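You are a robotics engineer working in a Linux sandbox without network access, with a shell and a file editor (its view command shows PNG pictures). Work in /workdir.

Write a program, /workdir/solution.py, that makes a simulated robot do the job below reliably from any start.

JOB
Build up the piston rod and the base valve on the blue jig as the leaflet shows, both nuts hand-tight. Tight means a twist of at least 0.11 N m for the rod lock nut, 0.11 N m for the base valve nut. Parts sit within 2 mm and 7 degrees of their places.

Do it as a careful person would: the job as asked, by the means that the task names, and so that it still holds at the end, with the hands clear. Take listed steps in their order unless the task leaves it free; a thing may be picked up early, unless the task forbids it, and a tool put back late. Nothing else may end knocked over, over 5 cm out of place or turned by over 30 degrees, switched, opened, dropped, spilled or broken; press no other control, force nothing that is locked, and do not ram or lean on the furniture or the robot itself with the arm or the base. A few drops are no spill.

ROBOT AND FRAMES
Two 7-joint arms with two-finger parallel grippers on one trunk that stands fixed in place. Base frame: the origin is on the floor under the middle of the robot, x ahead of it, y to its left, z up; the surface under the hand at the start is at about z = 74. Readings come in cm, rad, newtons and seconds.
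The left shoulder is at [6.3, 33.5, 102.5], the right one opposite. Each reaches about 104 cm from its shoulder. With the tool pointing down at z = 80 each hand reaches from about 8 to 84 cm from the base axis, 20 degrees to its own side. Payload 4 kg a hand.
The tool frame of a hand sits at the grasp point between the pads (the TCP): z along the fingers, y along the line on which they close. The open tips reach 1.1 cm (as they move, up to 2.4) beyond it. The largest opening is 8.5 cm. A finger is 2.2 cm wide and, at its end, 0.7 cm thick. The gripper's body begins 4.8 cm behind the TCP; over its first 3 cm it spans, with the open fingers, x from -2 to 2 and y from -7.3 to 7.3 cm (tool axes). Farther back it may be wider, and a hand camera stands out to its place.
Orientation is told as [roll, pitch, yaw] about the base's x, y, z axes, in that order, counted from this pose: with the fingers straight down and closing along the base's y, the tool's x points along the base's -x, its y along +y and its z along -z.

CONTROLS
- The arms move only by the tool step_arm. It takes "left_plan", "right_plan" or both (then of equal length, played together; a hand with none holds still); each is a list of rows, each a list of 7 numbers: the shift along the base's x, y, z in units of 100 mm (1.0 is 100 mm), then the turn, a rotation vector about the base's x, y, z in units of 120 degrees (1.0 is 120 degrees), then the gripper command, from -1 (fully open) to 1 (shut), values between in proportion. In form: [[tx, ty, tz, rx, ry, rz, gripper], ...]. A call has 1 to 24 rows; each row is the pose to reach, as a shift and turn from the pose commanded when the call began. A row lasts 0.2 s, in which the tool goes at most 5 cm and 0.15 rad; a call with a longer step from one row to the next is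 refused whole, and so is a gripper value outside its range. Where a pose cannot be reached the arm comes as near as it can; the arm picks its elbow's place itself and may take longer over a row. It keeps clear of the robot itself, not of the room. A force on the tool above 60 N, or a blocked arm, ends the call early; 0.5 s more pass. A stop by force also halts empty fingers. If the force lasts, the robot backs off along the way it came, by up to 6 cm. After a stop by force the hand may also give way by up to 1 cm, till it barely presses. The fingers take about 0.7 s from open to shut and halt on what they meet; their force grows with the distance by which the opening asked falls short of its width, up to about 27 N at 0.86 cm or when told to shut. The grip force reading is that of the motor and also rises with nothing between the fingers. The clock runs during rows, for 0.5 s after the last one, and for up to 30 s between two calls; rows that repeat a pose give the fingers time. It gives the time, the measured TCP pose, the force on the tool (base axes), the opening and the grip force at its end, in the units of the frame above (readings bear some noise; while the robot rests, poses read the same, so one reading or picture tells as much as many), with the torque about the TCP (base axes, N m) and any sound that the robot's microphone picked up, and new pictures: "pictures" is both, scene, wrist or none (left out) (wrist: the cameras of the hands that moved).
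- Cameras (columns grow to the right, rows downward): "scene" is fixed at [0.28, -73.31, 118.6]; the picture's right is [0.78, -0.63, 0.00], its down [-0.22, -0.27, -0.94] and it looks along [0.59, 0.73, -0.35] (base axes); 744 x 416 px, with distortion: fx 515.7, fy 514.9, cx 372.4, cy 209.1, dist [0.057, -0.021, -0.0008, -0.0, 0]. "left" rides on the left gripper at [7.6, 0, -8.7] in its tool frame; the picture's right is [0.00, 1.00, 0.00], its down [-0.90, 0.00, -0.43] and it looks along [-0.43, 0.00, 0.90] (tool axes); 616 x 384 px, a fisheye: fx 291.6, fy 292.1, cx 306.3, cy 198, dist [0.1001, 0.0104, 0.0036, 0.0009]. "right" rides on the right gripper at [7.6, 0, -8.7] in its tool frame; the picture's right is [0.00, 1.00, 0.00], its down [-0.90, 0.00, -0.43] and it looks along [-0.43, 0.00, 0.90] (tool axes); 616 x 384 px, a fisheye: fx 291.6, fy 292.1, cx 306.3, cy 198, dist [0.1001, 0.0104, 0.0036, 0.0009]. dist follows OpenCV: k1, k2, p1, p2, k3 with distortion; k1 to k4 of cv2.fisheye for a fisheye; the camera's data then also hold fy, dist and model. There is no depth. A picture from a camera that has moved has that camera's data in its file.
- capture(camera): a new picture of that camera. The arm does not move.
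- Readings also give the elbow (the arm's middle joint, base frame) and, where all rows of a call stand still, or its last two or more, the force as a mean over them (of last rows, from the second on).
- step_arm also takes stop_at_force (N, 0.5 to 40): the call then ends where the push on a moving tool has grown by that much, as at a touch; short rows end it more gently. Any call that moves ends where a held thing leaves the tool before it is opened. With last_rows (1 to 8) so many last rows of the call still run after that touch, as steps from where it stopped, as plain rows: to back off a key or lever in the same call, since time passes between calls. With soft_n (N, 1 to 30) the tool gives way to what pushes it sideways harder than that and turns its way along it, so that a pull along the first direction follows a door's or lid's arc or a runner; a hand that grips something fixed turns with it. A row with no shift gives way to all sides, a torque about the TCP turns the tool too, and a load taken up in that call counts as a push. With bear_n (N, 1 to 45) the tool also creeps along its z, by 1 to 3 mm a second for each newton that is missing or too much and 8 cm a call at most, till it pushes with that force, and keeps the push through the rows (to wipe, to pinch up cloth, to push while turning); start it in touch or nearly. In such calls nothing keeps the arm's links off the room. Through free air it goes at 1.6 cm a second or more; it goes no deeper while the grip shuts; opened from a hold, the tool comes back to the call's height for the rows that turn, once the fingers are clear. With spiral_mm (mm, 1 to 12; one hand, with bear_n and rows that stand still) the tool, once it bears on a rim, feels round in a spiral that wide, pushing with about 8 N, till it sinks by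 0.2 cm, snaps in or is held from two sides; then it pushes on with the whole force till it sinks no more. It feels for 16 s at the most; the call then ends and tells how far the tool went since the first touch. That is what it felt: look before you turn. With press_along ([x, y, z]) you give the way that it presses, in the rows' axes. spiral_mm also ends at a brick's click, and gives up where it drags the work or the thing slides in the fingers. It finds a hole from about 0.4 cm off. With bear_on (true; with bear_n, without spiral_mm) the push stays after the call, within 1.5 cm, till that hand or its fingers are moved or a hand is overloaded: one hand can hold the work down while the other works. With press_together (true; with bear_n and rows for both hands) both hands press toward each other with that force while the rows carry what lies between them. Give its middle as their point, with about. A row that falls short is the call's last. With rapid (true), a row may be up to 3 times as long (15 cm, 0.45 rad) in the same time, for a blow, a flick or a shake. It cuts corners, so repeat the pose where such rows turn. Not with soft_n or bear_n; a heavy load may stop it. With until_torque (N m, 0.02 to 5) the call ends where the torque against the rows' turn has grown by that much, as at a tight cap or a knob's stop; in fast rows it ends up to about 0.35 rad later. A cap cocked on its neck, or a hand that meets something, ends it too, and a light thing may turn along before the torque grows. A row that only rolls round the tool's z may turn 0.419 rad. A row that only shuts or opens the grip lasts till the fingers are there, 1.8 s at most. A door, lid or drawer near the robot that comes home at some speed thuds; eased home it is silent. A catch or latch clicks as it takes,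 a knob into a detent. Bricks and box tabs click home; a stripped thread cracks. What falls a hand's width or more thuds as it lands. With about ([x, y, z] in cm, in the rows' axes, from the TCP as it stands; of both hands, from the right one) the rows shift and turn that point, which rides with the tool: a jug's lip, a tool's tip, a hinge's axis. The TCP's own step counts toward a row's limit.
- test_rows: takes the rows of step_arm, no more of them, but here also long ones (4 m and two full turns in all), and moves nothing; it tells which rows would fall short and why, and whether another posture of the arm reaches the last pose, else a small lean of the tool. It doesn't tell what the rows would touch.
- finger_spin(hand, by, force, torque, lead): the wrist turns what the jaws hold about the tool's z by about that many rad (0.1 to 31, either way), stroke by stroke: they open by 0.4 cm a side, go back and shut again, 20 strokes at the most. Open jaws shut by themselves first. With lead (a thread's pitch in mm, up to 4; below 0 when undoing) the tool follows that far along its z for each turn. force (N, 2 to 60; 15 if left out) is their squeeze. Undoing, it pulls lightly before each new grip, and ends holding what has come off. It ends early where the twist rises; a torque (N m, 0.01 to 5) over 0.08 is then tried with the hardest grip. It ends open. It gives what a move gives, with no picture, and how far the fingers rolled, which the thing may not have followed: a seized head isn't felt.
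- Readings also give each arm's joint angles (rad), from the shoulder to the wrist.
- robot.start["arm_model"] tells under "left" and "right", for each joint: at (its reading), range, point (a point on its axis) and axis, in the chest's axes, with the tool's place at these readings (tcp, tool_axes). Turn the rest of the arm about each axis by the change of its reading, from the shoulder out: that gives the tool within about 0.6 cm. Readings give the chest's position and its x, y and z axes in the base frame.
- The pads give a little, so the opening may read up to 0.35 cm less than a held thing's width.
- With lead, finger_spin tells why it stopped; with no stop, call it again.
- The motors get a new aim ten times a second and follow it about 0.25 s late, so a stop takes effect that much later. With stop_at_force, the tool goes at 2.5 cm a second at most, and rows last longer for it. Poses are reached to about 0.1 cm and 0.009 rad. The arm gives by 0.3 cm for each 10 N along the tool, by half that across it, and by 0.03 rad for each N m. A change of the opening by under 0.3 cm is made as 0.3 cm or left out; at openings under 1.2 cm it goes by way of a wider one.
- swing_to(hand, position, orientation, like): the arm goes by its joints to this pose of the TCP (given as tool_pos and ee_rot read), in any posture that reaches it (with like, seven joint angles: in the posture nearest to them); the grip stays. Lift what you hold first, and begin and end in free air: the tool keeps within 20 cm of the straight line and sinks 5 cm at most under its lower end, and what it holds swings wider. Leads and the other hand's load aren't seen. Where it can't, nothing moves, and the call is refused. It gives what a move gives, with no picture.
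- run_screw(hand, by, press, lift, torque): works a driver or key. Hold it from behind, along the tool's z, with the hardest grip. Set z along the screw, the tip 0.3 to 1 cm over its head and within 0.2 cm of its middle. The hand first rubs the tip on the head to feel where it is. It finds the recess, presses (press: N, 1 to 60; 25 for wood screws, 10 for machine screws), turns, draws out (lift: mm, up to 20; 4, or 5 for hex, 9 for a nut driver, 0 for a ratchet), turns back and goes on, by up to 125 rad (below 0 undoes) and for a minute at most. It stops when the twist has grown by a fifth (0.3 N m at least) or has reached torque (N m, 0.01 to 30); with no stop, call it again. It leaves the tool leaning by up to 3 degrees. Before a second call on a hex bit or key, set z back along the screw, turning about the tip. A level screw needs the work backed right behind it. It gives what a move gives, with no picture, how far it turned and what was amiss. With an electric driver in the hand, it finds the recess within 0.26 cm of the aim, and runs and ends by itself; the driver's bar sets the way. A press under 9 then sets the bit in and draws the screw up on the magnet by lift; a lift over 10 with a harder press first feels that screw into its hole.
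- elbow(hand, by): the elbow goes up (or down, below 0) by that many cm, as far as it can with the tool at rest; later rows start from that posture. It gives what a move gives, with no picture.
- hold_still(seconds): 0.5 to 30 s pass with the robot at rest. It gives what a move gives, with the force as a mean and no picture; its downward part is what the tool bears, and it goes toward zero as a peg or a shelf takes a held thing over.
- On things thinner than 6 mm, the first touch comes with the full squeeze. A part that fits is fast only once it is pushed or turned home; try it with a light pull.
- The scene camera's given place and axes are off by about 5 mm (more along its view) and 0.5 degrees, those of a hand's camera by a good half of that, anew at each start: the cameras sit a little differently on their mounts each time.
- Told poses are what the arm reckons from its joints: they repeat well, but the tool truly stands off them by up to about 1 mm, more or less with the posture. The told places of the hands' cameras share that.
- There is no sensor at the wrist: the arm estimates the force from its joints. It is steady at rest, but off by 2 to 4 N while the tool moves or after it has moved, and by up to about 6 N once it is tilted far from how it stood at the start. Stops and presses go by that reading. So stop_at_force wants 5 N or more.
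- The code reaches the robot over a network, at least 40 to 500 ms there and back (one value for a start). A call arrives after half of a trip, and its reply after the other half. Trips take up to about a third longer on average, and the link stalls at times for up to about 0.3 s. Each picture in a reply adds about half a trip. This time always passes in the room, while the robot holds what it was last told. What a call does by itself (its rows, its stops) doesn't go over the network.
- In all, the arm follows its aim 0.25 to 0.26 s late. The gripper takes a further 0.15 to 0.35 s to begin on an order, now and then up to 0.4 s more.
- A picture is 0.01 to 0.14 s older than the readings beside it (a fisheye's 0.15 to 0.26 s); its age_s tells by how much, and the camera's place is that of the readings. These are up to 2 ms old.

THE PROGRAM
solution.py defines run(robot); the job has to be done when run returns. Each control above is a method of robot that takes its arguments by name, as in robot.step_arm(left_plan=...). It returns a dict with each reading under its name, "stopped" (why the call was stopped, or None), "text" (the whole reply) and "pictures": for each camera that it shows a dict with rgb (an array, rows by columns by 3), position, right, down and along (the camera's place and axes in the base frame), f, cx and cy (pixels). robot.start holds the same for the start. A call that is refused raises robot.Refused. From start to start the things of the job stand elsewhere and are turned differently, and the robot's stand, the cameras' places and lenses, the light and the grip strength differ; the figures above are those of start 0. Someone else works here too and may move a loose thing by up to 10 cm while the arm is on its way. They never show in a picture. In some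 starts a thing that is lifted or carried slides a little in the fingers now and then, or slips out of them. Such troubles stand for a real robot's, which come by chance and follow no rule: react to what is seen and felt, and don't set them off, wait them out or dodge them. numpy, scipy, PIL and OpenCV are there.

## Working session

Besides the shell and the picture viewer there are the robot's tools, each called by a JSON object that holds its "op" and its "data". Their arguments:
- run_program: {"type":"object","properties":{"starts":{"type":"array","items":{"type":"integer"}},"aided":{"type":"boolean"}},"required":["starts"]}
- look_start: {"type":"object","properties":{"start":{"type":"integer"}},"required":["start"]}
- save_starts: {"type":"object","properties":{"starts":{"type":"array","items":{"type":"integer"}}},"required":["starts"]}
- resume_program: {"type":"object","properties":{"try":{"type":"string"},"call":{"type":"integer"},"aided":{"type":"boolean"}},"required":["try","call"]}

Start 0 reads:
clock: 0.0
left_tool_pos: [35.02, 13.72, 117.12]
left_ee_rot: [0.0, 0.0, 0.001]
left_ft_force: [0.0, 0.0, 0.0]
left_wrist_torque: [0.0, 0.0, 0.0]
left_gripper_width: 8.52
left_finger_force: 0.2
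left_joint angles: [0.55, 0.087, -0.037, 1.367, 0.003, 1.688, 2.555]
left_elbow: [9.39, 31.6, 144.39]
right_tool_pos: [41.72, -19.38, 109.8]
right_ee_rot: [0.0, 0.0, 0.0]
right_ft_force: [0.0, 0.0, 0.0]
right_wrist_torque: [0.0, 0.0, 0.0]
right_gripper_width: 8.52
right_finger_force: 0.1
right_joint angles: [-0.389, 0.298, -1.018, 1.485, 0.253, 1.497, 2.517]
right_elbow: [16.69, -38.29, 142.9]
chest position: [0.01, -0.01, 102.47]
chest axes: [[1.0, 0.0004, 0.0], [-0.0004, 1.0, 0.0], [0.0, 0.0, 1.0]]
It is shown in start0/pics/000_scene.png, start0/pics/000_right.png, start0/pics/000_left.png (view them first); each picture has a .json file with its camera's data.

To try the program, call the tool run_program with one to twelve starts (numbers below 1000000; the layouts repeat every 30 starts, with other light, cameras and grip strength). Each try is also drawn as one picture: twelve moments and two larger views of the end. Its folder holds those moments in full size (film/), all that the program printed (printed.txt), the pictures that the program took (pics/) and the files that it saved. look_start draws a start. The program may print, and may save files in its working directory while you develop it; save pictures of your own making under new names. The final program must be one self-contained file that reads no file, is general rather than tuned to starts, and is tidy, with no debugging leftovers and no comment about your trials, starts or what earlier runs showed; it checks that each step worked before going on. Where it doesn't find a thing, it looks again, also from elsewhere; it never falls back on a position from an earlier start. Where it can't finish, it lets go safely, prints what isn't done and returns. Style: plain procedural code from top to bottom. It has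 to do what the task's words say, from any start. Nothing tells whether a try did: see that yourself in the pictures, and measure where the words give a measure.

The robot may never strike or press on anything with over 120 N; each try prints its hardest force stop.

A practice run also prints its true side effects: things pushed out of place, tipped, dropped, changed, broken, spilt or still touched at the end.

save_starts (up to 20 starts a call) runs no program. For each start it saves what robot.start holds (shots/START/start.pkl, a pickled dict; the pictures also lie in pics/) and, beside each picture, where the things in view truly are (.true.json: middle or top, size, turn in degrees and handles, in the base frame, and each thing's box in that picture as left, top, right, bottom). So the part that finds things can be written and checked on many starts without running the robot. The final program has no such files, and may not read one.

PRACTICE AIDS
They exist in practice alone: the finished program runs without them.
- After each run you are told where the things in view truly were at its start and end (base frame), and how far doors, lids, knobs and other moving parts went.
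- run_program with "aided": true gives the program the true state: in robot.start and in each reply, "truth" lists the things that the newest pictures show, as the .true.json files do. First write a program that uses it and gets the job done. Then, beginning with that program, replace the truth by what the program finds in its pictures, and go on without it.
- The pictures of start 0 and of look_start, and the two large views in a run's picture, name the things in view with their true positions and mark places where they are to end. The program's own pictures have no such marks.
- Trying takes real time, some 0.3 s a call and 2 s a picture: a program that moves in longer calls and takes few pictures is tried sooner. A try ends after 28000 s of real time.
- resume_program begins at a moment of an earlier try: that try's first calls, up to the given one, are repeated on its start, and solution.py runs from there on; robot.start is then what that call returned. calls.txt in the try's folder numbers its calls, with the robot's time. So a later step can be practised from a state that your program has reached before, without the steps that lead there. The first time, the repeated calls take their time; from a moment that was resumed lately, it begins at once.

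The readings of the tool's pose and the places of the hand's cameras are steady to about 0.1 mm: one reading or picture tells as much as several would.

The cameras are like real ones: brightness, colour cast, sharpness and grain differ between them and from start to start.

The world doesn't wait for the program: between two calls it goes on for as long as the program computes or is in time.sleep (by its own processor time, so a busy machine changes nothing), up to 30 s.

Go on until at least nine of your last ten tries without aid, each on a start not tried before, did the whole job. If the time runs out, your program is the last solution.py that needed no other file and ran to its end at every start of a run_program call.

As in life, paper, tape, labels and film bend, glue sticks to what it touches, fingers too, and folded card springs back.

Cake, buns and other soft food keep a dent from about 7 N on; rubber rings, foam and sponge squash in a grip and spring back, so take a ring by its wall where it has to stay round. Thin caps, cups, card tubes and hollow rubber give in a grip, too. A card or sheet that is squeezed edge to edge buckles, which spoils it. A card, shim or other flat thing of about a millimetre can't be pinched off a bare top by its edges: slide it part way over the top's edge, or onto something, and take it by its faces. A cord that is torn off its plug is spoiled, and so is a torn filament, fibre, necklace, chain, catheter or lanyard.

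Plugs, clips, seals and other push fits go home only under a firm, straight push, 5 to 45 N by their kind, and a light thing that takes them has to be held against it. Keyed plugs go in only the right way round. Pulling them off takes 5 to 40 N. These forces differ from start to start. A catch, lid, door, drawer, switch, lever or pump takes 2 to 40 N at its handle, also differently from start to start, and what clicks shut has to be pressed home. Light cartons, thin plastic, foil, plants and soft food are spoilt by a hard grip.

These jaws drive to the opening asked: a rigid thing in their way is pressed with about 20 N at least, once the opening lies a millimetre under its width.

```bash
cd /workdir; ls -laR . | head -50; nproc; free -g; python3 -c "import cv2, scipy, numpy; print(cv2.__version__, scipy.__version__, numpy.__version__)"
```

```text
.:
total 16
drwxr-xr-x  4 agent agent 4096 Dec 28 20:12 .
drwxr-xr-x 22 root  root  4096 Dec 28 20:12 ..
drwxr-xr-x  2 agent agent 4096 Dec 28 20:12 pics
drwxr-xr-x  3 agent agent 4096 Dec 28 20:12 start0

./pics:
total 8
drwxr-xr-x 2 agent agent 4096 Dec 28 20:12 .
drwxr-xr-x 4 agent agent 4096 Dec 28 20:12 ..

./start0:
total 12
drwxr-xr-x 3 agent agent 4096 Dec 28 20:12 .
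drwxr-xr-x 4 agent agent 4096 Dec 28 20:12 ..
drwxr-xr-x 2 agent agent 4096 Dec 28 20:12 pics

./start0/pics:
total 1048
drwxr-xr-x 2 agent agent   4096 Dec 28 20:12 .
drwxr-xr-x 3 agent agent   4096 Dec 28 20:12 ..
-rw-r--r-- 1 agent agent    267 Jan  1  1970 000_left.json
-rw-r--r-- 1 agent agent 276074 Jan  1  1970 000_left.png
-rw-r--r-- 1 agent agent    266 Jan  1  1970 000_right.json
-rw-r--r-- 1 agent agent 329859 Jan  1  1970 000_right.png
-rw-r--r-- 1 agent agent    269 Jan  1  1970 000_scene.json
-rw-r--r-- 1 agent agent 439710 Jan  1  1970 000_scene.png
2
               total        used        free      shared  buff/cache   available
Mem:               3           0           3           0           0           3
Swap:              0           0           0
4.12.0 1.16.1 2.3.5
```

View /workdir/start0/pics/000_scene.png

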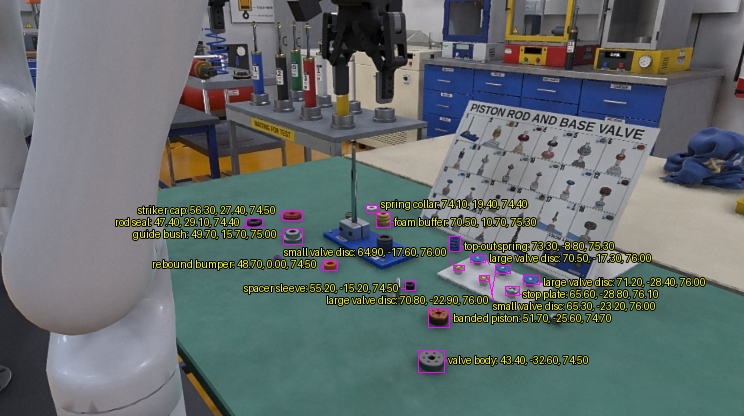

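View /workdir/start0/pics/000_right.png

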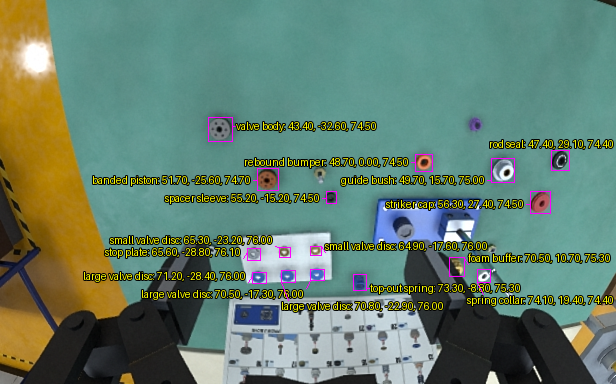

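View /workdir/start0/pics/000_left.png

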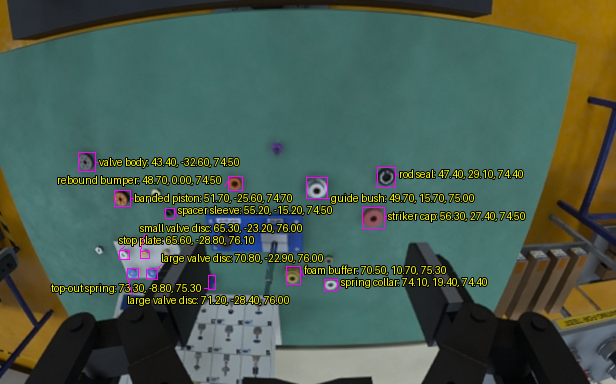

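{"op": "save_starts", "data": {"starts": [0,1,2,3,4,5,6,7,8,9,10,11,12,13,14,15,16,17,18,19]}}

```text
shots/0: start.pkl, pics/000_scene.true.json, pics/000_right.true.json, pics/000_left.true.json
shots/1: start.pkl, pics/000_scene.true.json, pics/000_right.true.json, pics/000_left.true.json
shots/2: start.pkl, pics/000_scene.true.json, pics/000_right.true.json, pics/000_left.true.json
shots/3: start.pkl, pics/000_scene.true.json, pics/000_right.true.json, pics/000_left.true.json
shots/4: start.pkl, pics/000_scene.true.json, pics/000_right.true.json, pics/000_left.true.json
shots/5: start.pkl, pics/000_scene.true.json, pics/000_right.true.json, pics/000_left.true.json
shots/6: start.pkl, pics/000_scene.true.json, pics/000_right.true.json, pics/000_left.true.json
shots/7: start.pkl, pics/000_scene.true.json, pics/000_right.true.json, pics/000_left.true.json
shots/8: start.pkl, pics/000_scene.true.json, pics/000_right.true.json, pics/000_left.true.json
shots/9: start.pkl, pics/000_scene.true.json, pics/000_right.true.json, pics/000_left.true.json
shots/10: start.pkl, pics/000_scene.true.json, pics/000_right.true.json, pics/000_left.true.json
shots/11: start.pkl, pics/000_scene.true.json, pics/000_right.true.json, pics/000_left.true.json
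shots/12: start.pkl, pics/000_scene.true.json, pics/000_right.true.json, pics/000_left.true.json
shots/13: start.pkl, pics/000_scene.true.json, pics/000_right.true.json, pics/000_left.true.json
shots/14: start.pkl, pics/000_scene.true.json, pics/000_right.true.json, pics/000_left.true.json
shots/15: start.pkl, pics/000_scene.true.json, pics/000_right.true.json, pics/000_left.true.json
shots/16: start.pkl, pics/000_scene.true.json, pics/000_right.true.json, pics/000_left.true.json
shots/17: start.pkl, pics/000_scene.true.json, pics/000_right.true.json, pics/000_left.true.json
shots/18: start.pkl, pics/000_scene.true.json, pics/000_right.true.json, pics/000_left.true.json
shots/19: start.pkl, pics/000_scene.true.json, pics/000_right.true.json, pics/000_left.true.json
```

```bash
cd /workdir; cat start0/pics/*.json; ls -R shots | head -30
```

```text
{"position": [27.36, 13.8, 125.76], "right": [-0.0009, 1.0, -0.0003], "down": [0.9021, 0.001, 0.4317], "along": [0.4317, 0.0001, -0.9021], "f": 291.6, "cx": 306.3, "cy": 198.0, "fy": 292.1, "dist": [0.1001, 0.0104, 0.0036, 0.0009], "model": "fisheye", "age_s": 0.211}{"position": [34.1, -19.41, 118.52], "right": [-0.0004, 1.0, 0.0005], "down": [0.902, 0.0002, 0.4317], "along": [0.4317, 0.0007, -0.902], "f": 291.6, "cx": 306.3, "cy": 198.0, "fy": 292.1, "dist": [0.1001, 0.0104, 0.0036, 0.0009], "model": "fisheye", "age_s": 0.189}{"position": [0.28, -73.31, 118.6], "right": [0.7769, -0.6296, 0.0], "down": [-0.2197, -0.271, -0.9372], "along": [0.5901, 0.7281, -0.3489], "f": 515.7, "cx": 372.4, "cy": 209.1, "fy": 514.9, "dist": [0.057, -0.021, -0.0008, -0.0, 0], "model": "radial", "age_s": 0.091}shots:
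0
1
10
11
12
13
14
15
16
17
18
19
2
3
4
5
6
7
8
9

shots/0:
pics
start.pkl

shots/0/pics:
000_left.json
000_left.png
000_left.true.json
```

```bash
cd /workdir; cat shots/0/pics/000_right.true.json; echo; python3 -c "
import pickle
s=pickle.load(open('shots/0/start.pkl','rb'))
for k,v in s.items():
    if k=='pictures':
        for c,p in v.items(): print(c,{a:(b.shape if a=='rgb' else b) for a,b in p.items()})
    else: print(k,v)
"
```

```text
{"time_s": 0.0, "things": [{"name": "foam buffer", "centre": [70.5, 10.7, 75.3], "size": [3.4, 3.4, 2.6], "yaw": 53.0, "tilt": 0, "foot_top_z": [74.0, 76.6], "box": [449, 257, 464, 276]}, {"name": "striker cap", "centre": [56.3, 27.4, 74.5], "size": [4.4, 4.4, 1.0], "yaw": 1.0, "tilt": 0, "foot_top_z": [74.0, 75.0], "box": [530, 191, 550, 213]}, {"name": "rod seal", "centre": [47.4, 29.1, 74.4], "size": [3.6, 3.6, 0.9], "yaw": 149.0, "tilt": 0, "foot_top_z": [74.0, 74.9], "box": [551, 150, 569, 170]}, {"name": "guide bush", "centre": [49.7, 15.7, 75.0], "size": [4.2, 4.2, 2.0], "yaw": -166.0, "tilt": 0, "foot_top_z": [74.0, 76.0], "box": [491, 158, 514, 182]}, {"name": "rebound bumper", "centre": [48.7, 0.0, 74.5], "size": [2.5, 2.5, 1.0], "yaw": 120.0, "tilt": 0, "foot_top_z": [74.0, 75.0], "box": [415, 154, 432, 171]}, {"name": "top-out spring", "centre": [73.3, -8.8, 75.3], "size": [2.2, 2.2, 2.6], "yaw": -150.0, "tilt": 0, "foot_top_z": [74.0, 76.6], "box": [353, 274, 366, 290]}, {"name": "spring collar", "centre": [74.1, 19.4, 74.4], "size": [2.8, 2.8, 0.8], "yaw": 91.0, "tilt": 0, "foot_top_z": [74.0, 74.8], "box": [477, 269, 490, 282]}, {"name": "stop plate", "centre": [65.6, -28.8, 76.1], "size": [2.3, 2.3, 0.5], "yaw": -86.0, "tilt": 0, "foot_top_z": [75.9, 76.4], "box": [247, 248, 260, 260]}, {"name": "small valve disc",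 "centre": [64.9, -17.6, 76.0], "size": [1.9, 1.9, 0.2], "yaw": -86.0, "tilt": 0, "foot_top_z": [75.9, 76.1], "box": [310, 246, 321, 255]}, {"name": "large valve disc", "centre": [70.5, -17.3, 76.0], "size": [2.7, 2.7, 0.2], "yaw": -86.0, "tilt": 0, "foot_top_z": [75.9, 76.1], "box": [310, 269, 324, 280]}, {"name": "banded piston", "centre": [51.7, -25.6, 74.7], "size": [3.2, 3.2, 1.5], "yaw": -132.0, "tilt": 0, "foot_top_z": [74.0, 75.5], "box": [257, 168, 278, 190]}, {"name": "large valve disc", "centre": [70.8, -22.9, 76.0], "size": [2.7, 2.7, 0.2], "yaw": -86.0, "tilt": 0, "foot_top_z": [75.9, 76.1], "box": [281, 270, 295, 282]}, {"name": "small valve disc", "centre": [65.3, -23.2, 76.0], "size": [1.9, 1.9, 0.2], "yaw": -86.0, "tilt": 0, "foot_top_z": [75.9, 76.1], "box": [279, 247, 290, 257]}, {"name": "spacer sleeve", "centre": [55.2, -15.2, 74.5], "size": [1.8, 1.8, 1.0], "yaw": 101.0, "tilt": 0, "foot_top_z": [74.0, 75.0], "box": [326, 191, 336, 203]}, {"name": "valve body", "centre": [43.4, -32.6, 74.5], "size": [3.6, 3.6, 1.1], "yaw": -36.0, "tilt": 0, "foot_top_z": [74.0, 75.1], "box": [208, 117, 232, 141]}, {"name": "large valve disc", "centre": [71.2, -28.4, 76.0], "size": [2.7, 2.7, 0.2], "yaw": -86.0, "tilt": 0, "foot_top_z": [75.9, 76.1], "box": [252, 272, 266, 283]}]}
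stopped None
text clock: 0.0
left_tool_pos: [35.02, 13.72, 117.12]
left_ee_rot: [0.0, 0.0, 0.001]
left_ft_force: [0.0, 0.0, 0.0]
left_wrist_torque: [0.0, 0.0, 0.0]
left_gripper_width: 8.52
left_finger_force: 0.2
left_joint angles: [0.55, 0.087, -0.037, 1.367, 0.003, 1.688, 2.555]
left_elbow: [9.39, 31.6, 144.39]
right_tool_pos: [41.72, -19.38, 109.8]
right_ee_rot: [0.0, 0.0, 0.0]
right_ft_force: [0.0, 0.0, 0.0]
right_wrist_torque: [0.0, 0.0, 0.0]
right_gripper_width: 8.52
right_finger_force: 0.1
right_joint angles: [-0.389, 0.298, -1.018, 1.485, 0.253, 1.497, 2.517]
right_elbow: [16.69, -38.29, 142.9]
chest position: [0.01, -0.01, 102.47]
chest axes: [[1.0, 0.0004, 0.0], [-0.0004, 1.0, 0.0], [0.0, 0.0, 1.0]]
clock 0.0
left_tool_pos [35.02, 13.72, 117.12]
left_ee_rot [0.0, 0.0, 0.001]
left_ft_force [0.0, 0.0, 0.0]
left_wrist_torque [0.0, 0.0, 0.0]
left_gripper_width 8.52
left_finger_force 0.2
left_joint angles [0.55, 0.087, -0.037, 1.367, 0.003, 1.688, 2.555]
left_elbow [9.39, 31.6, 144.39]
right_tool_pos [41.72, -19.38, 109.8]
right_ee_rot [0.0, 0.0, 0.0]
right_ft_force [0.0, 0.0, 0.0]
right_wrist_torque [0.0, 0.0, 0.0]
right_gripper_width 8.52
right_finger_force 0.1
right_joint angles [-0.389, 0.298, -1.018, 1.485, 0.253, 1.497, 2.517]
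right_elbow [16.69, -38.29, 142.9]
chest position [0.01, -0.01, 102.47]
chest axes [[1.0, 0.0004, 0.0], [-0.0004, 1.0, 0.0], [0.0, 0.0, 1.0]]
scene {'position': array([  0.28, -73.31, 118.6 ]), 'right': array([ 0.7769, -0.6296,  0.    ]), 'down': array([-0.2197, -0.271 , -0.9372]), 'along': array([ 0.5901,  0.7281, -0.3489]), 'f': 515.7, 'cx': 372.4, 'cy': 209.1, 'fy': 514.9, 'dist': array([ 0.057 , -0.021 , -0.0008, -0.    ,  0.    ]), 'model': 'radial', 'age_s': 0.091, 'rgb': (416, 744, 3)}
right {'position': array([ 34.1 , -19.41, 118.52]), 'right': array([-4.e-04,  1.e+00,  5.e-04]), 'down': array([9.020e-01, 2.000e-04, 4.317e-01]), 'along': array([ 4.317e-01,  7.000e-04, -9.020e-01]), 'f': 291.6, 'cx': 306.3, 'cy': 198.0, 'fy': 292.1, 'dist': array([0.1001, 0.0104, 0.0036, 0.0009]), 'model': 'fisheye', 'age_s': 0.189, 'rgb': (384, 616, 3)}
left {'position': array([ 27.36,  13.8 , 125.76]), 'right': array([-9.e-04,  1.e+00, -3.e-04]), 'down': array([0.9021, 0.001 , 0.4317]), 'along': array([ 4.317e-01,  1.000e-04, -9.021e-01]), 'f': 291.6, 'cx': 306.3, 'cy': 198.0, 'fy': 292.1, 'dist': array([0.1001, 0.0104, 0.0036, 0.0009]), 'model': 'fisheye', 'age_s': 0.211, 'rgb': (384, 616, 3)}
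arm_model {'left': {'at': [0.54978, 0.08762, -0.037, 1.36624, 0.00349, 1.68738, 2.55464], 'range': [[-3.05433, 3.05433], [-2.19911, 2.19911], [-3.05433, 3.05433], [0.03491, 2.53073], [-3.05433, 3.05433], [-2.04204, 2.04204], [-3.05433, 3.05433]], 'point': [[6.0, 33.0, -12.84], [6.28, 33.46, 0.0], [8.18, 33.04, 20.96], [9.4, 31.55, 41.92], [26.29, 19.56, 44.35], [35.04, 13.73, 45.59], [35.04, 13.71, 28.85]], 'axis': [[0.0, 0.0, -1.0], [0.5226, 0.8526, 0.0], [0.0746, -0.0457, 0.9962], [0.5537, 0.8327, -0.0032], [0.8272, -0.5496, 0.1168], [0.5534, 0.8329, 0.0001], [0.0005, -0.0002, -1.0]], 'slides': [False, False, False, False, False, False, False], 'tcp': [35.05, 13.7, 14.64], 'tool_axes': [[-1.0, -0.0006, -0.0005], [-0.0006, 1.0, -0.0002], [0.0005, -0.0002, -1.0]]}, 'right': {'at': [-0.38991, 0.29828, -1.01665, 1.4844, 0.25307, 1.49819, 2.51694], 'range': [[-3.05433, 3.05433], [-2.19911, 2.19911], [-3.05433, 3.05433], [0.03491, 2.53073], [-3.05433, 3.05433], [-2.04204, 2.04204], [-3.05433, 3.05433]], 'point': [[6.0, -33.0, -12.84], [5.8, -33.5, 0.0], [11.27, -36.44, 20.11], [16.64, -38.28, 40.38], [33.15, -25.61, 39.04], [41.71, -19.42, 38.28], [41.71, -19.39, 21.54]], 'axis': [[0.0, 0.0, 1.0], [0.3801, 0.9249, 0.0], [-0.2719, 0.1117, -0.9558], [-0.5518, 0.7956, 0.25], [-0.8089, -0.5835, 0.0717], [-0.585, 0.811, 0.0001], [-0.0006, -0.0006, 1.0]], 'slides': [False, False, False, False, False, False, False], 'tcp': [41.72, -19.38, 7.33], 'tool_axes': [[-1.0, -0.0002, -0.0006], [-0.0002, 1.0, 0.0006], [0.0006, 0.0006, -1.0]]}}
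```

{"op": "save_starts", "data": {"starts": [20,21,22,23,24,25,26,27,28,29]}}

```text
shots/20: start.pkl, pics/000_scene.true.json, pics/000_right.true.json, pics/000_left.true.json
shots/21: start.pkl, pics/000_scene.true.json, pics/000_right.true.json, pics/000_left.true.json
shots/22: start.pkl, pics/000_scene.true.json, pics/000_right.true.json, pics/000_left.true.json
shots/23: start.pkl, pics/000_scene.true.json, pics/000_right.true.json, pics/000_left.true.json
shots/24: start.pkl, pics/000_scene.true.json, pics/000_right.true.json, pics/000_left.true.json
shots/25: start.pkl, pics/000_scene.true.json, pics/000_right.true.json, pics/000_left.true.json
shots/26: start.pkl, pics/000_scene.true.json, pics/000_right.true.json, pics/000_left.true.json
shots/27: start.pkl, pics/000_scene.true.json, pics/000_right.true.json, pics/000_left.true.json
shots/28: start.pkl, pics/000_scene.true.json, pics/000_right.true.json, pics/000_left.true.json
shots/29: start.pkl, pics/000_scene.true.json, pics/000_right.true.json, pics/000_left.true.json
```

```bash
cd /workdir; python3 -c "
import json
for s in range(30):
    names={}
    for c in ['scene','left','right']:
        for t in json.load(open(f'shots/{s}/pics/000_{c}.true.json'))['things']:
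            names[(t['name'],tuple(t.get('centre',t.get('top',[]))))]=t
    print('---',s)
    if s<4:
      for k,t in names.items(): print({a:b for a,b in t.items() if a!='box'})
    else: print(len(names), sorted(set(k[0] for k in names)))
"
python3 -c "
from PIL import Image
im=Image.open('shots/0/pics/000_scene.png'); print(im.size)
im.crop((400,90,680,330)).resize((1400,1200),Image.LANCZOS).save('/tmp/a.png')
im.crop((230,120,480,330)).resize((1250,1050),Image.LANCZOS).save('/tmp/b.png')
"
```

```text
--- 0
{'name': 'foam buffer', 'centre': [70.5, 10.7, 75.3], 'size': [3.4, 3.4, 2.6], 'yaw': 53.0, 'tilt': 0, 'foot_top_z': [74.0, 76.6]}
{'name': 'striker cap', 'centre': [56.3, 27.4, 74.5], 'size': [4.4, 4.4, 1.0], 'yaw': 1.0, 'tilt': 0, 'foot_top_z': [74.0, 75.0]}
{'name': 'rod seal', 'centre': [47.4, 29.1, 74.4], 'size': [3.6, 3.6, 0.9], 'yaw': 149.0, 'tilt': 0, 'foot_top_z': [74.0, 74.9]}
{'name': 'guide bush', 'centre': [49.7, 15.7, 75.0], 'size': [4.2, 4.2, 2.0], 'yaw': -166.0, 'tilt': 0, 'foot_top_z': [74.0, 76.0]}
{'name': 'rebound bumper', 'centre': [48.7, 0.0, 74.5], 'size': [2.5, 2.5, 1.0], 'yaw': 120.0, 'tilt': 0, 'foot_top_z': [74.0, 75.0]}
{'name': 'top-out spring', 'centre': [73.3, -8.8, 75.3], 'size': [2.2, 2.2, 2.6], 'yaw': -150.0, 'tilt': 0, 'foot_top_z': [74.0, 76.6]}
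{'name': 'spring collar', 'centre': [74.1, 19.4, 74.4], 'size': [2.8, 2.8, 0.8], 'yaw': 91.0, 'tilt': 0, 'foot_top_z': [74.0, 74.8]}
{'name': 'stop plate', 'centre': [65.6, -28.8, 76.1], 'size': [2.3, 2.3, 0.5], 'yaw': -86.0, 'tilt': 0, 'foot_top_z': [75.9, 76.4]}
{'name': 'small valve disc', 'centre': [64.9, -17.6, 76.0], 'size': [1.9, 1.9, 0.2], 'yaw': -86.0, 'tilt': 0, 'foot_top_z': [75.9, 76.1]}
{'name': 'large valve disc', 'centre': [70.5, -17.3, 76.0], 'size': [2.7, 2.7, 0.2], 'yaw': -86.0, 'tilt': 0, 'foot_top_z': [75.9, 76.1]}
{'name': 'banded piston', 'centre': [51.7, -25.6, 74.7], 'size': [3.2, 3.2, 1.5], 'yaw': -132.0, 'tilt': 0, 'foot_top_z': [74.0, 75.5]}
{'name': 'large valve disc', 'centre': [70.8, -22.9, 76.0], 'size': [2.7, 2.7, 0.2], 'yaw': -86.0, 'tilt': 0, 'foot_top_z': [75.9, 76.1]}
{'name': 'small valve disc', 'centre': [65.3, -23.2, 76.0], 'size': [1.9, 1.9, 0.2], 'yaw': -86.0, 'tilt': 0, 'foot_top_z': [75.9, 76.1]}
{'name': 'spacer sleeve', 'centre': [55.2, -15.2, 74.5], 'size': [1.8, 1.8, 1.0], 'yaw': 101.0, 'tilt': 0, 'foot_top_z': [74.0, 75.0]}
{'name': 'valve body', 'centre': [43.4, -32.6, 74.5], 'size': [3.6, 3.6, 1.1], 'yaw': -36.0, 'tilt': 0, 'foot_top_z': [74.0, 75.1]}
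{'name': 'large valve disc', 'centre': [71.2, -28.4, 76.0], 'size': [2.7, 2.7, 0.2], 'yaw': -86.0, 'tilt': 0, 'foot_top_z': [75.9, 76.1]}
--- 1
{'name': 'foam buffer', 'centre': [53.7, 16.3, 75.3], 'size': [3.4, 3.4, 2.6], 'yaw': -178.0, 'tilt': 0, 'foot_top_z': [74.0, 76.6]}
{'name': 'striker cap', 'centre': [69.1, 5.4, 74.5], 'size': [4.4, 4.4, 1.0], 'yaw': -122.0, 'tilt': 0, 'foot_top_z': [74.0, 75.0]}
{'name': 'rod seal', 'centre': [46.0, -0.7, 74.4], 'size': [3.6, 3.6, 0.9], 'yaw': 19.0, 'tilt': 0, 'foot_top_z': [74.0, 74.9]}
{'name': 'guide bush', 'centre': [45.7, 23.2, 75.0], 'size': [4.2, 4.2, 2.0], 'yaw': 108.0, 'tilt': 0, 'foot_top_z': [74.0, 76.0]}
{'name': 'rebound bumper', 'centre': [36.4, -4.3, 74.5], 'size': [2.5, 2.5, 1.0], 'yaw': -50.0, 'tilt': 0, 'foot_top_z': [74.0, 75.0]}
{'name': 'top-out spring', 'centre': [84.2, 12.0, 75.3], 'size': [2.2, 2.2, 2.6], 'yaw': 169.0, 'tilt': 0, 'foot_top_z': [74.0, 76.6]}
{'name': 'spring collar', 'centre': [76.3, 13.8, 74.4], 'size': [2.8, 2.8, 0.8], 'yaw': -9.0, 'tilt': 0, 'foot_top_z': [74.0, 74.8]}
{'name': 'stop plate', 'centre': [66.8, -40.1, 76.1], 'size': [2.3, 2.3, 0.5], 'yaw': -78.0, 'tilt': 0, 'foot_top_z': [75.9, 76.4]}
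{'name': 'small valve disc', 'centre': [64.5, -29.1, 76.0], 'size': [1.9, 1.9, 0.2], 'yaw': -78.0, 'tilt': 0, 'foot_top_z': [75.9, 76.1]}
{'name': 'large valve disc', 'centre': [70.0, -28.0, 76.0], 'size': [2.7, 2.7, 0.2], 'yaw': -78.0, 'tilt': 0, 'foot_top_z': [75.9, 76.1]}
{'name': 'banded piston', 'centre': [40.1, -32.8, 74.7], 'size': [3.2, 3.2, 1.5], 'yaw': -122.0, 'tilt': 0, 'foot_top_z': [74.0, 75.5]}
{'name': 'large valve disc', 'centre': [71.1, -33.4, 76.0], 'size': [2.7, 2.7, 0.2], 'yaw': -78.0, 'tilt': 0, 'foot_top_z': [75.9, 76.1]}
{'name': 'small valve disc', 'centre': [65.6, -34.6, 76.0], 'size': [1.9, 1.9, 0.2], 'yaw': -78.0, 'tilt': 0, 'foot_top_z': [75.9, 76.1]}
{'name': 'spacer sleeve', 'centre': [55.0, -18.9, 74.5], 'size': [1.8, 1.8, 1.0], 'yaw': -78.0, 'tilt': 0, 'foot_top_z': [74.0, 75.0]}
{'name': 'valve body', 'centre': [49.6, -17.4, 74.5], 'size': [3.6, 3.6, 1.1], 'yaw': 163.0, 'tilt': 0, 'foot_top_z': [74.0, 75.1]}
{'name': 'large valve disc', 'centre': [72.3, -38.9, 76.0], 'size': [2.7, 2.7, 0.2], 'yaw': -78.0, 'tilt': 0, 'foot_top_z': [75.9, 76.1]}
--- 2
{'name': 'foam buffer', 'centre': [59.0, 8.0, 75.3], 'size': [3.4, 3.4, 2.6], 'yaw': -158.0, 'tilt': 0, 'foot_top_z': [74.0, 76.6]}
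{'name': 'striker cap', 'centre': [52.0, -0.7, 74.5], 'size': [4.4, 4.4, 1.0], 'yaw': 99.0, 'tilt': 0, 'foot_top_z': [74.0, 75.0]}
{'name': 'rod seal', 'centre': [73.5, 13.7, 74.4], 'size': [3.6, 3.6, 0.9], 'yaw': 48.0, 'tilt': 0, 'foot_top_z': [74.0, 74.9]}
{'name': 'guide bush', 'centre': [50.5, 16.6, 75.0], 'size': [4.2, 4.2, 2.0], 'yaw': -27.0, 'tilt': 0, 'foot_top_z': [74.0, 76.0]}
{'name': 'rebound bumper', 'centre': [57.9, 13.5, 74.5], 'size': [2.5, 2.5, 1.0], 'yaw': 106.0, 'tilt': 0, 'foot_top_z': [74.0, 75.0]}
{'name': 'top-out spring', 'centre': [92.8, 8.2, 75.3], 'size': [2.2, 2.2, 2.6], 'yaw': -95.0, 'tilt': 0, 'foot_top_z': [74.0, 76.6]}
{'name': 'spring collar', 'centre': [74.1, -7.8, 74.4], 'size': [2.8, 2.8, 0.8], 'yaw': -157.0, 'tilt': 0, 'foot_top_z': [74.0, 74.8]}
{'name': 'stop plate', 'centre': [70.6, -34.4, 76.1], 'size': [2.3, 2.3, 0.5], 'yaw': -80.0, 'tilt': 0, 'foot_top_z': [75.9, 76.4]}
{'name': 'small valve disc', 'centre': [68.6, -23.4, 76.0], 'size': [1.9, 1.9, 0.2], 'yaw': -80.0, 'tilt': 0, 'foot_top_z': [75.9, 76.1]}
{'name': 'large valve disc', 'centre': [74.1, -22.4, 76.0], 'size': [2.7, 2.7, 0.2], 'yaw': -80.0, 'tilt': 0, 'foot_top_z': [75.9, 76.1]}
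{'name': 'banded piston', 'centre': [67.4, -44.7, 74.7], 'size': [3.2, 3.2, 1.5], 'yaw': -58.0, 'tilt': 0, 'foot_top_z': [74.0, 75.5]}
{'name': 'large valve disc', 'centre': [75.1, -27.9, 76.0], 'size': [2.7, 2.7, 0.2], 'yaw': -80.0, 'tilt': 0, 'foot_top_z': [75.9, 76.1]}
{'name': 'small valve disc', 'centre': [69.6, -28.9, 76.0], 'size': [1.9, 1.9, 0.2], 'yaw': -80.0, 'tilt': 0, 'foot_top_z': [75.9, 76.1]}
{'name': 'spacer sleeve', 'centre': [56.3, -33.3, 74.5], 'size': [1.8, 1.8, 1.0], 'yaw': 12.0, 'tilt': 0, 'foot_top_z': [74.0, 75.0]}
{'name': 'valve body', 'centre': [59.7, -21.8, 74.5], 'size': [3.6, 3.6, 1.1], 'yaw': 66.0, 'tilt': 0, 'foot_top_z': [74.0, 75.1]}
{'name': 'large valve disc', 'centre': [76.1, -33.4, 76.0], 'size': [2.7, 2.7, 0.2], 'yaw': -80.0, 'tilt': 0, 'foot_top_z': [75.9, 76.1]}
--- 3
{'name': 'foam buffer', 'centre': [85.7, 29.5, 75.3], 'size': [3.4, 3.4, 2.6], 'yaw': -110.0, 'tilt': 0, 'foot_top_z': [74.0, 76.6]}
{'name': 'striker cap', 'centre': [71.4, 14.8, 74.5], 'size': [4.4, 4.4, 1.0], 'yaw': 173.0, 'tilt': 0, 'foot_top_z': [74.0, 75.0]}
{'name': 'rod seal', 'centre': [48.1, -7.6, 74.4], 'size': [3.6, 3.6, 0.9], 'yaw': 124.0, 'tilt': 0, 'foot_top_z': [74.0, 74.9]}
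{'name': 'guide bush', 'centre': [32.5, 3.0, 75.0], 'size': [4.2, 4.2, 2.0], 'yaw': -125.0, 'tilt': 0, 'foot_top_z': [74.0, 76.0]}
{'name': 'rebound bumper', 'centre': [54.6, 11.9, 74.5], 'size': [2.5, 2.5, 1.0], 'yaw': 8.0, 'tilt': 0, 'foot_top_z': [74.0, 75.0]}
{'name': 'top-out spring', 'centre': [81.9, 21.2, 75.3], 'size': [2.2, 2.2, 2.6], 'yaw': -145.0, 'tilt': 0, 'foot_top_z': [74.0, 76.6]}
{'name': 'spring collar', 'centre': [58.8, 21.7, 74.4], 'size': [2.8, 2.8, 0.8], 'yaw': -142.0, 'tilt': 0, 'foot_top_z': [74.0, 74.8]}
{'name': 'stop plate', 'centre': [61.1, -38.2, 76.1], 'size': [2.3, 2.3, 0.5], 'yaw': -114.0, 'tilt': 0, 'foot_top_z': [75.9, 76.4]}
{'name': 'small valve disc', 'centre': [65.7, -28.0, 76.0], 'size': [1.9, 1.9, 0.2], 'yaw': -114.0, 'tilt': 0, 'foot_top_z': [75.9, 76.1]}
{'name': 'large valve disc', 'centre': [70.8, -30.2, 76.0], 'size': [2.7, 2.7, 0.2], 'yaw': -114.0, 'tilt': 0, 'foot_top_z': [75.9, 76.1]}
{'name': 'banded piston', 'centre': [50.6, -22.0, 74.7], 'size': [3.2, 3.2, 1.5], 'yaw': -35.0, 'tilt': 0, 'foot_top_z': [74.0, 75.5]}
{'name': 'large valve disc', 'centre': [68.5, -35.4, 76.0], 'size': [2.7, 2.7, 0.2], 'yaw': -114.0, 'tilt': 0, 'foot_top_z': [75.9, 76.1]}
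{'name': 'small valve disc', 'centre': [63.4, -33.1, 76.0], 'size': [1.9, 1.9, 0.2], 'yaw': -114.0, 'tilt': 0, 'foot_top_z': [75.9, 76.1]}
{'name': 'spacer sleeve', 'centre': [33.5, -26.1, 74.5], 'size': [1.8, 1.8, 1.0], 'yaw': -108.0, 'tilt': 0, 'foot_top_z': [74.0, 75.0]}
{'name': 'valve body', 'centre': [68.9, -17.7, 74.5], 'size': [3.6, 3.6, 1.1], 'yaw': -177.0, 'tilt': 0, 'foot_top_z': [74.0, 75.1]}
{'name': 'large valve disc', 'centre': [66.3, -40.5, 76.0], 'size': [2.7, 2.7, 0.2], 'yaw': -114.0, 'tilt': 0, 'foot_top_z': [75.9, 76.1]}
--- 4
16 ['banded piston', 'foam buffer', 'guide bush', 'large valve disc', 'rebound bumper', 'rod seal', 'small valve disc', 'spacer sleeve', 'spring collar', 'stop plate', 'striker cap', 'top-out spring', 'valve body']
--- 5
16 ['banded piston', 'foam buffer', 'guide bush', 'large valve disc', 'rebound bumper', 'rod seal', 'small valve disc', 'spacer sleeve', 'spring collar', 'stop plate', 'striker cap', 'top-out spring', 'valve body']
--- 6
16 ['banded piston', 'foam buffer', 'guide bush', 'large valve disc', 'rebound bumper', 'rod seal', 'small valve disc', 'spacer sleeve', 'spring collar', 'stop plate', 'striker cap', 'top-out spring', 'valve body']
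--- 7
16 ['banded piston', 'foam buffer', 'guide bush', 'large valve disc', 'rebound bumper', 'rod seal', 'small valve disc', 'spacer sleeve', 'spring collar', 'stop plate', 'striker cap', 'top-out spring', 'valve body']
--- 8
16 ['banded piston', 'foam buffer', 'guide bush', 'large valve disc', 'rebound bumper', 'rod seal', 'small valve disc', 'spacer sleeve', 'spring collar', 'stop plate', 'striker cap', 'top-out spring', 'valve body']
--- 9
16 ['banded piston', 'foam buffer', 'guide bush', 'large valve disc', 'rebound bumper', 'rod seal', 'small valve disc', 'spacer sleeve', 'spring collar', 'stop plate', 'striker cap', 'top-out spring', 'valve body']
--- 10
16 ['banded piston', 'foam buffer', 'guide bush', 'large valve disc', 'rebound bumper', 'rod seal', 'small valve disc', 'spacer sleeve', 'spring collar', 'stop plate', 'striker cap', 'top-out spring', 'valve body']
--- 11
16 ['banded piston', 'foam buffer', 'guide bush', 'large valve disc', 'rebound bumper', 'rod seal', 'small valve disc', 'spacer sleeve', 'spring collar', 'stop plate', 'striker cap', 'top-out spring', 'valve body']
--- 12
16 ['banded piston', 'foam buffer', 'guide bush', 'large valve disc', 'rebound bumper', 'rod seal', 'small valve disc', 'spacer sleeve', 'spring collar', 'stop plate', 'striker cap', 'top-out spring', 'valve body']
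--- 13
16 ['banded piston', 'foam buffer', 'guide bush', 'large valve disc', 'rebound bumper', 'rod seal', 'small valve disc', 'spacer sleeve', 'spring collar', 'stop plate', 'striker cap', 'top-out spring', 'valve body']
--- 14
16 ['banded piston', 'foam buffer', 'guide bush', 'large valve disc', 'rebound bumper', 'rod seal', 'small valve disc', 'spacer sleeve', 'spring collar', 'stop plate', 'striker cap', 'top-out spring', 'valve body']
--- 15
16 ['banded piston', 'foam buffer', 'guide bush', 'large valve disc', 'rebound bumper', 'rod seal', 'small valve disc', 'spacer sleeve', 'spring collar', 'stop plate', 'striker cap', 'top-out spring', 'valve body']
--- 16
16 ['banded piston', 'foam buffer', 'guide bush', 'large valve disc', 'rebound bumper', 'rod seal', 'small valve disc', 'spacer sleeve', 'spring collar', 'stop plate', 'striker cap', 'top-out spring', 'valve body']
--- 17
16 ['banded piston', 'foam buffer', 'guide bush', 'large valve disc', 'rebound bumper', 'rod seal', 'small valve disc', 'spacer sleeve', 'spring collar', 'stop plate', 'striker cap', 'top-out spring', 'valve body']
--- 18
16 ['banded piston', 'foam buffer', 'guide bush', 'large valve disc', 'rebound bumper', 'rod seal', 'small valve disc', 'spacer sleeve', 'spring collar', 'stop plate', 'striker cap', 'top-out spring', 'valve body']
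--- 19
16 ['banded piston', 'foam buffer', 'guide bush', 'large valve disc', 'rebound bumper', 'rod seal', 'small valve disc', 'spacer sleeve', 'spring collar', 'stop plate', 'striker cap', 'top-out spring', 'valve body']
--- 20
16 ['banded piston', 'foam buffer', 'guide bush', 'large valve disc', 'rebound bumper', 'rod seal', 'small valve disc', 'spacer sleeve', 'spring collar', 'stop plate', 'striker cap', 'top-out spring', 'valve body']
--- 21
16 ['banded piston', 'foam buffer', 'guide bush', 'large valve disc', 'rebound bumper', 'rod seal', 'small valve disc', 'spacer sleeve', 'spring collar', 'stop plate', 'striker cap', 'top-out spring', 'valve body']
--- 22
16 ['banded piston', 'foam buffer', 'guide bush', 'large valve disc', 'rebound bumper', 'rod seal', 'small valve disc', 'spacer sleeve', 'spring collar', 'stop plate', 'striker cap', 'top-out spring', 'valve body']
--- 23
16 ['banded piston', 'foam buffer', 'guide bush', 'large valve disc', 'rebound bumper', 'rod seal', 'small valve disc', 'spacer sleeve', 'spring collar', 'stop plate', 'striker cap', 'top-out spring', 'valve body']
--- 24
16 ['banded piston', 'foam buffer', 'guide bush', 'large valve disc', 'rebound bumper', 'rod seal', 'small valve disc', 'spacer sleeve', 'spring collar', 'stop plate', 'striker cap', 'top-out spring', 'valve body']
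--- 25
16 ['banded piston', 'foam buffer', 'guide bush', 'large valve disc', 'rebound bumper', 'rod seal', 'small valve disc', 'spacer sleeve', 'spring collar', 'stop plate', 'striker cap', 'top-out spring', 'valve body']
--- 26
16 ['banded piston', 'foam buffer', 'guide bush', 'large valve disc', 'rebound bumper', 'rod seal', 'small valve disc', 'spacer sleeve', 'spring collar', 'stop plate', 'striker cap', 'top-out spring', 'valve body']
--- 27
16 ['banded piston', 'foam buffer', 'guide bush', 'large valve disc', 'rebound bumper', 'rod seal', 'small valve disc', 'spacer sleeve', 'spring collar', 'stop plate', 'striker cap', 'top-out spring', 'valve body']
--- 28
16 ['banded piston', 'foam buffer', 'guide bush', 'large valve disc', 'rebound bumper', 'rod seal', 'small valve disc', 'spacer sleeve', 'spring collar', 'stop plate', 'striker cap', 'top-out spring', 'valve body']
--- 29
16 ['banded piston', 'foam buffer', 'guide bush', 'large valve disc', 'rebound bumper', 'rod seal', 'small valve disc', 'spacer sleeve', 'spring collar', 'stop plate', 'striker cap', 'top-out spring', 'valve body']
(744, 416)
```

View /tmp/a.png

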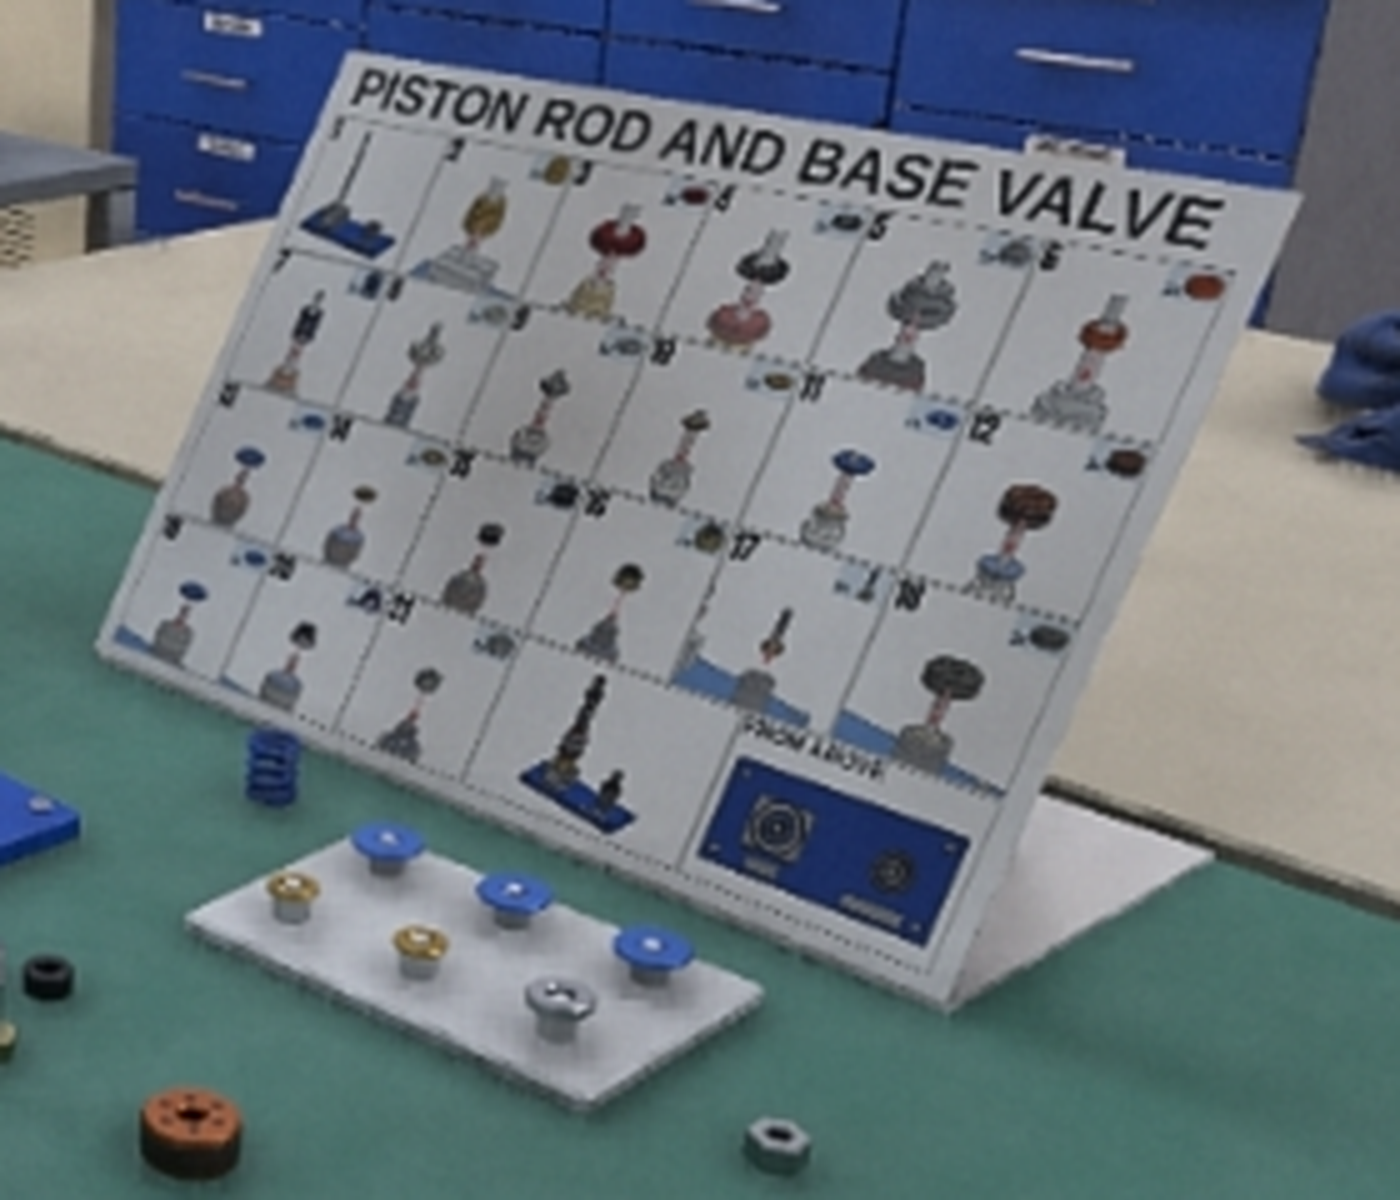

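View /tmp/b.png

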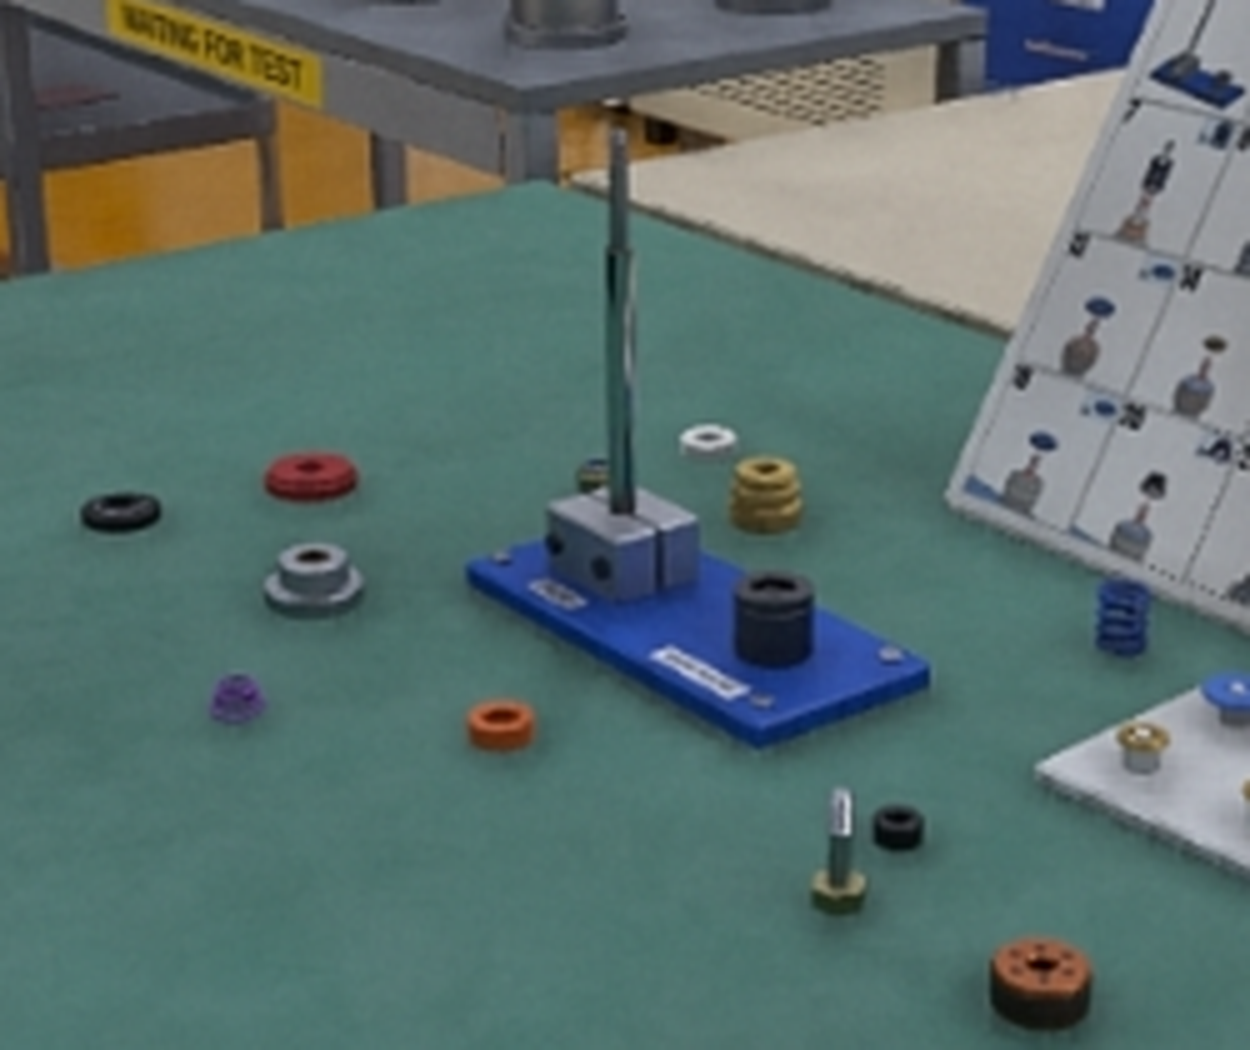

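```bash
cd /workdir; python3 -c "
from PIL import Image
for k in range(5):
    W=Image.new('RGB',(744*2,416*3))
    for i in range(6):
        W.paste(Image.open(f'shots/{k*6+i}/pics/000_scene.png'),((i%2)*744,(i//2)*416))
    W.save(f'/tmp/m{k}.png')
"
```

```text
(no output)
```

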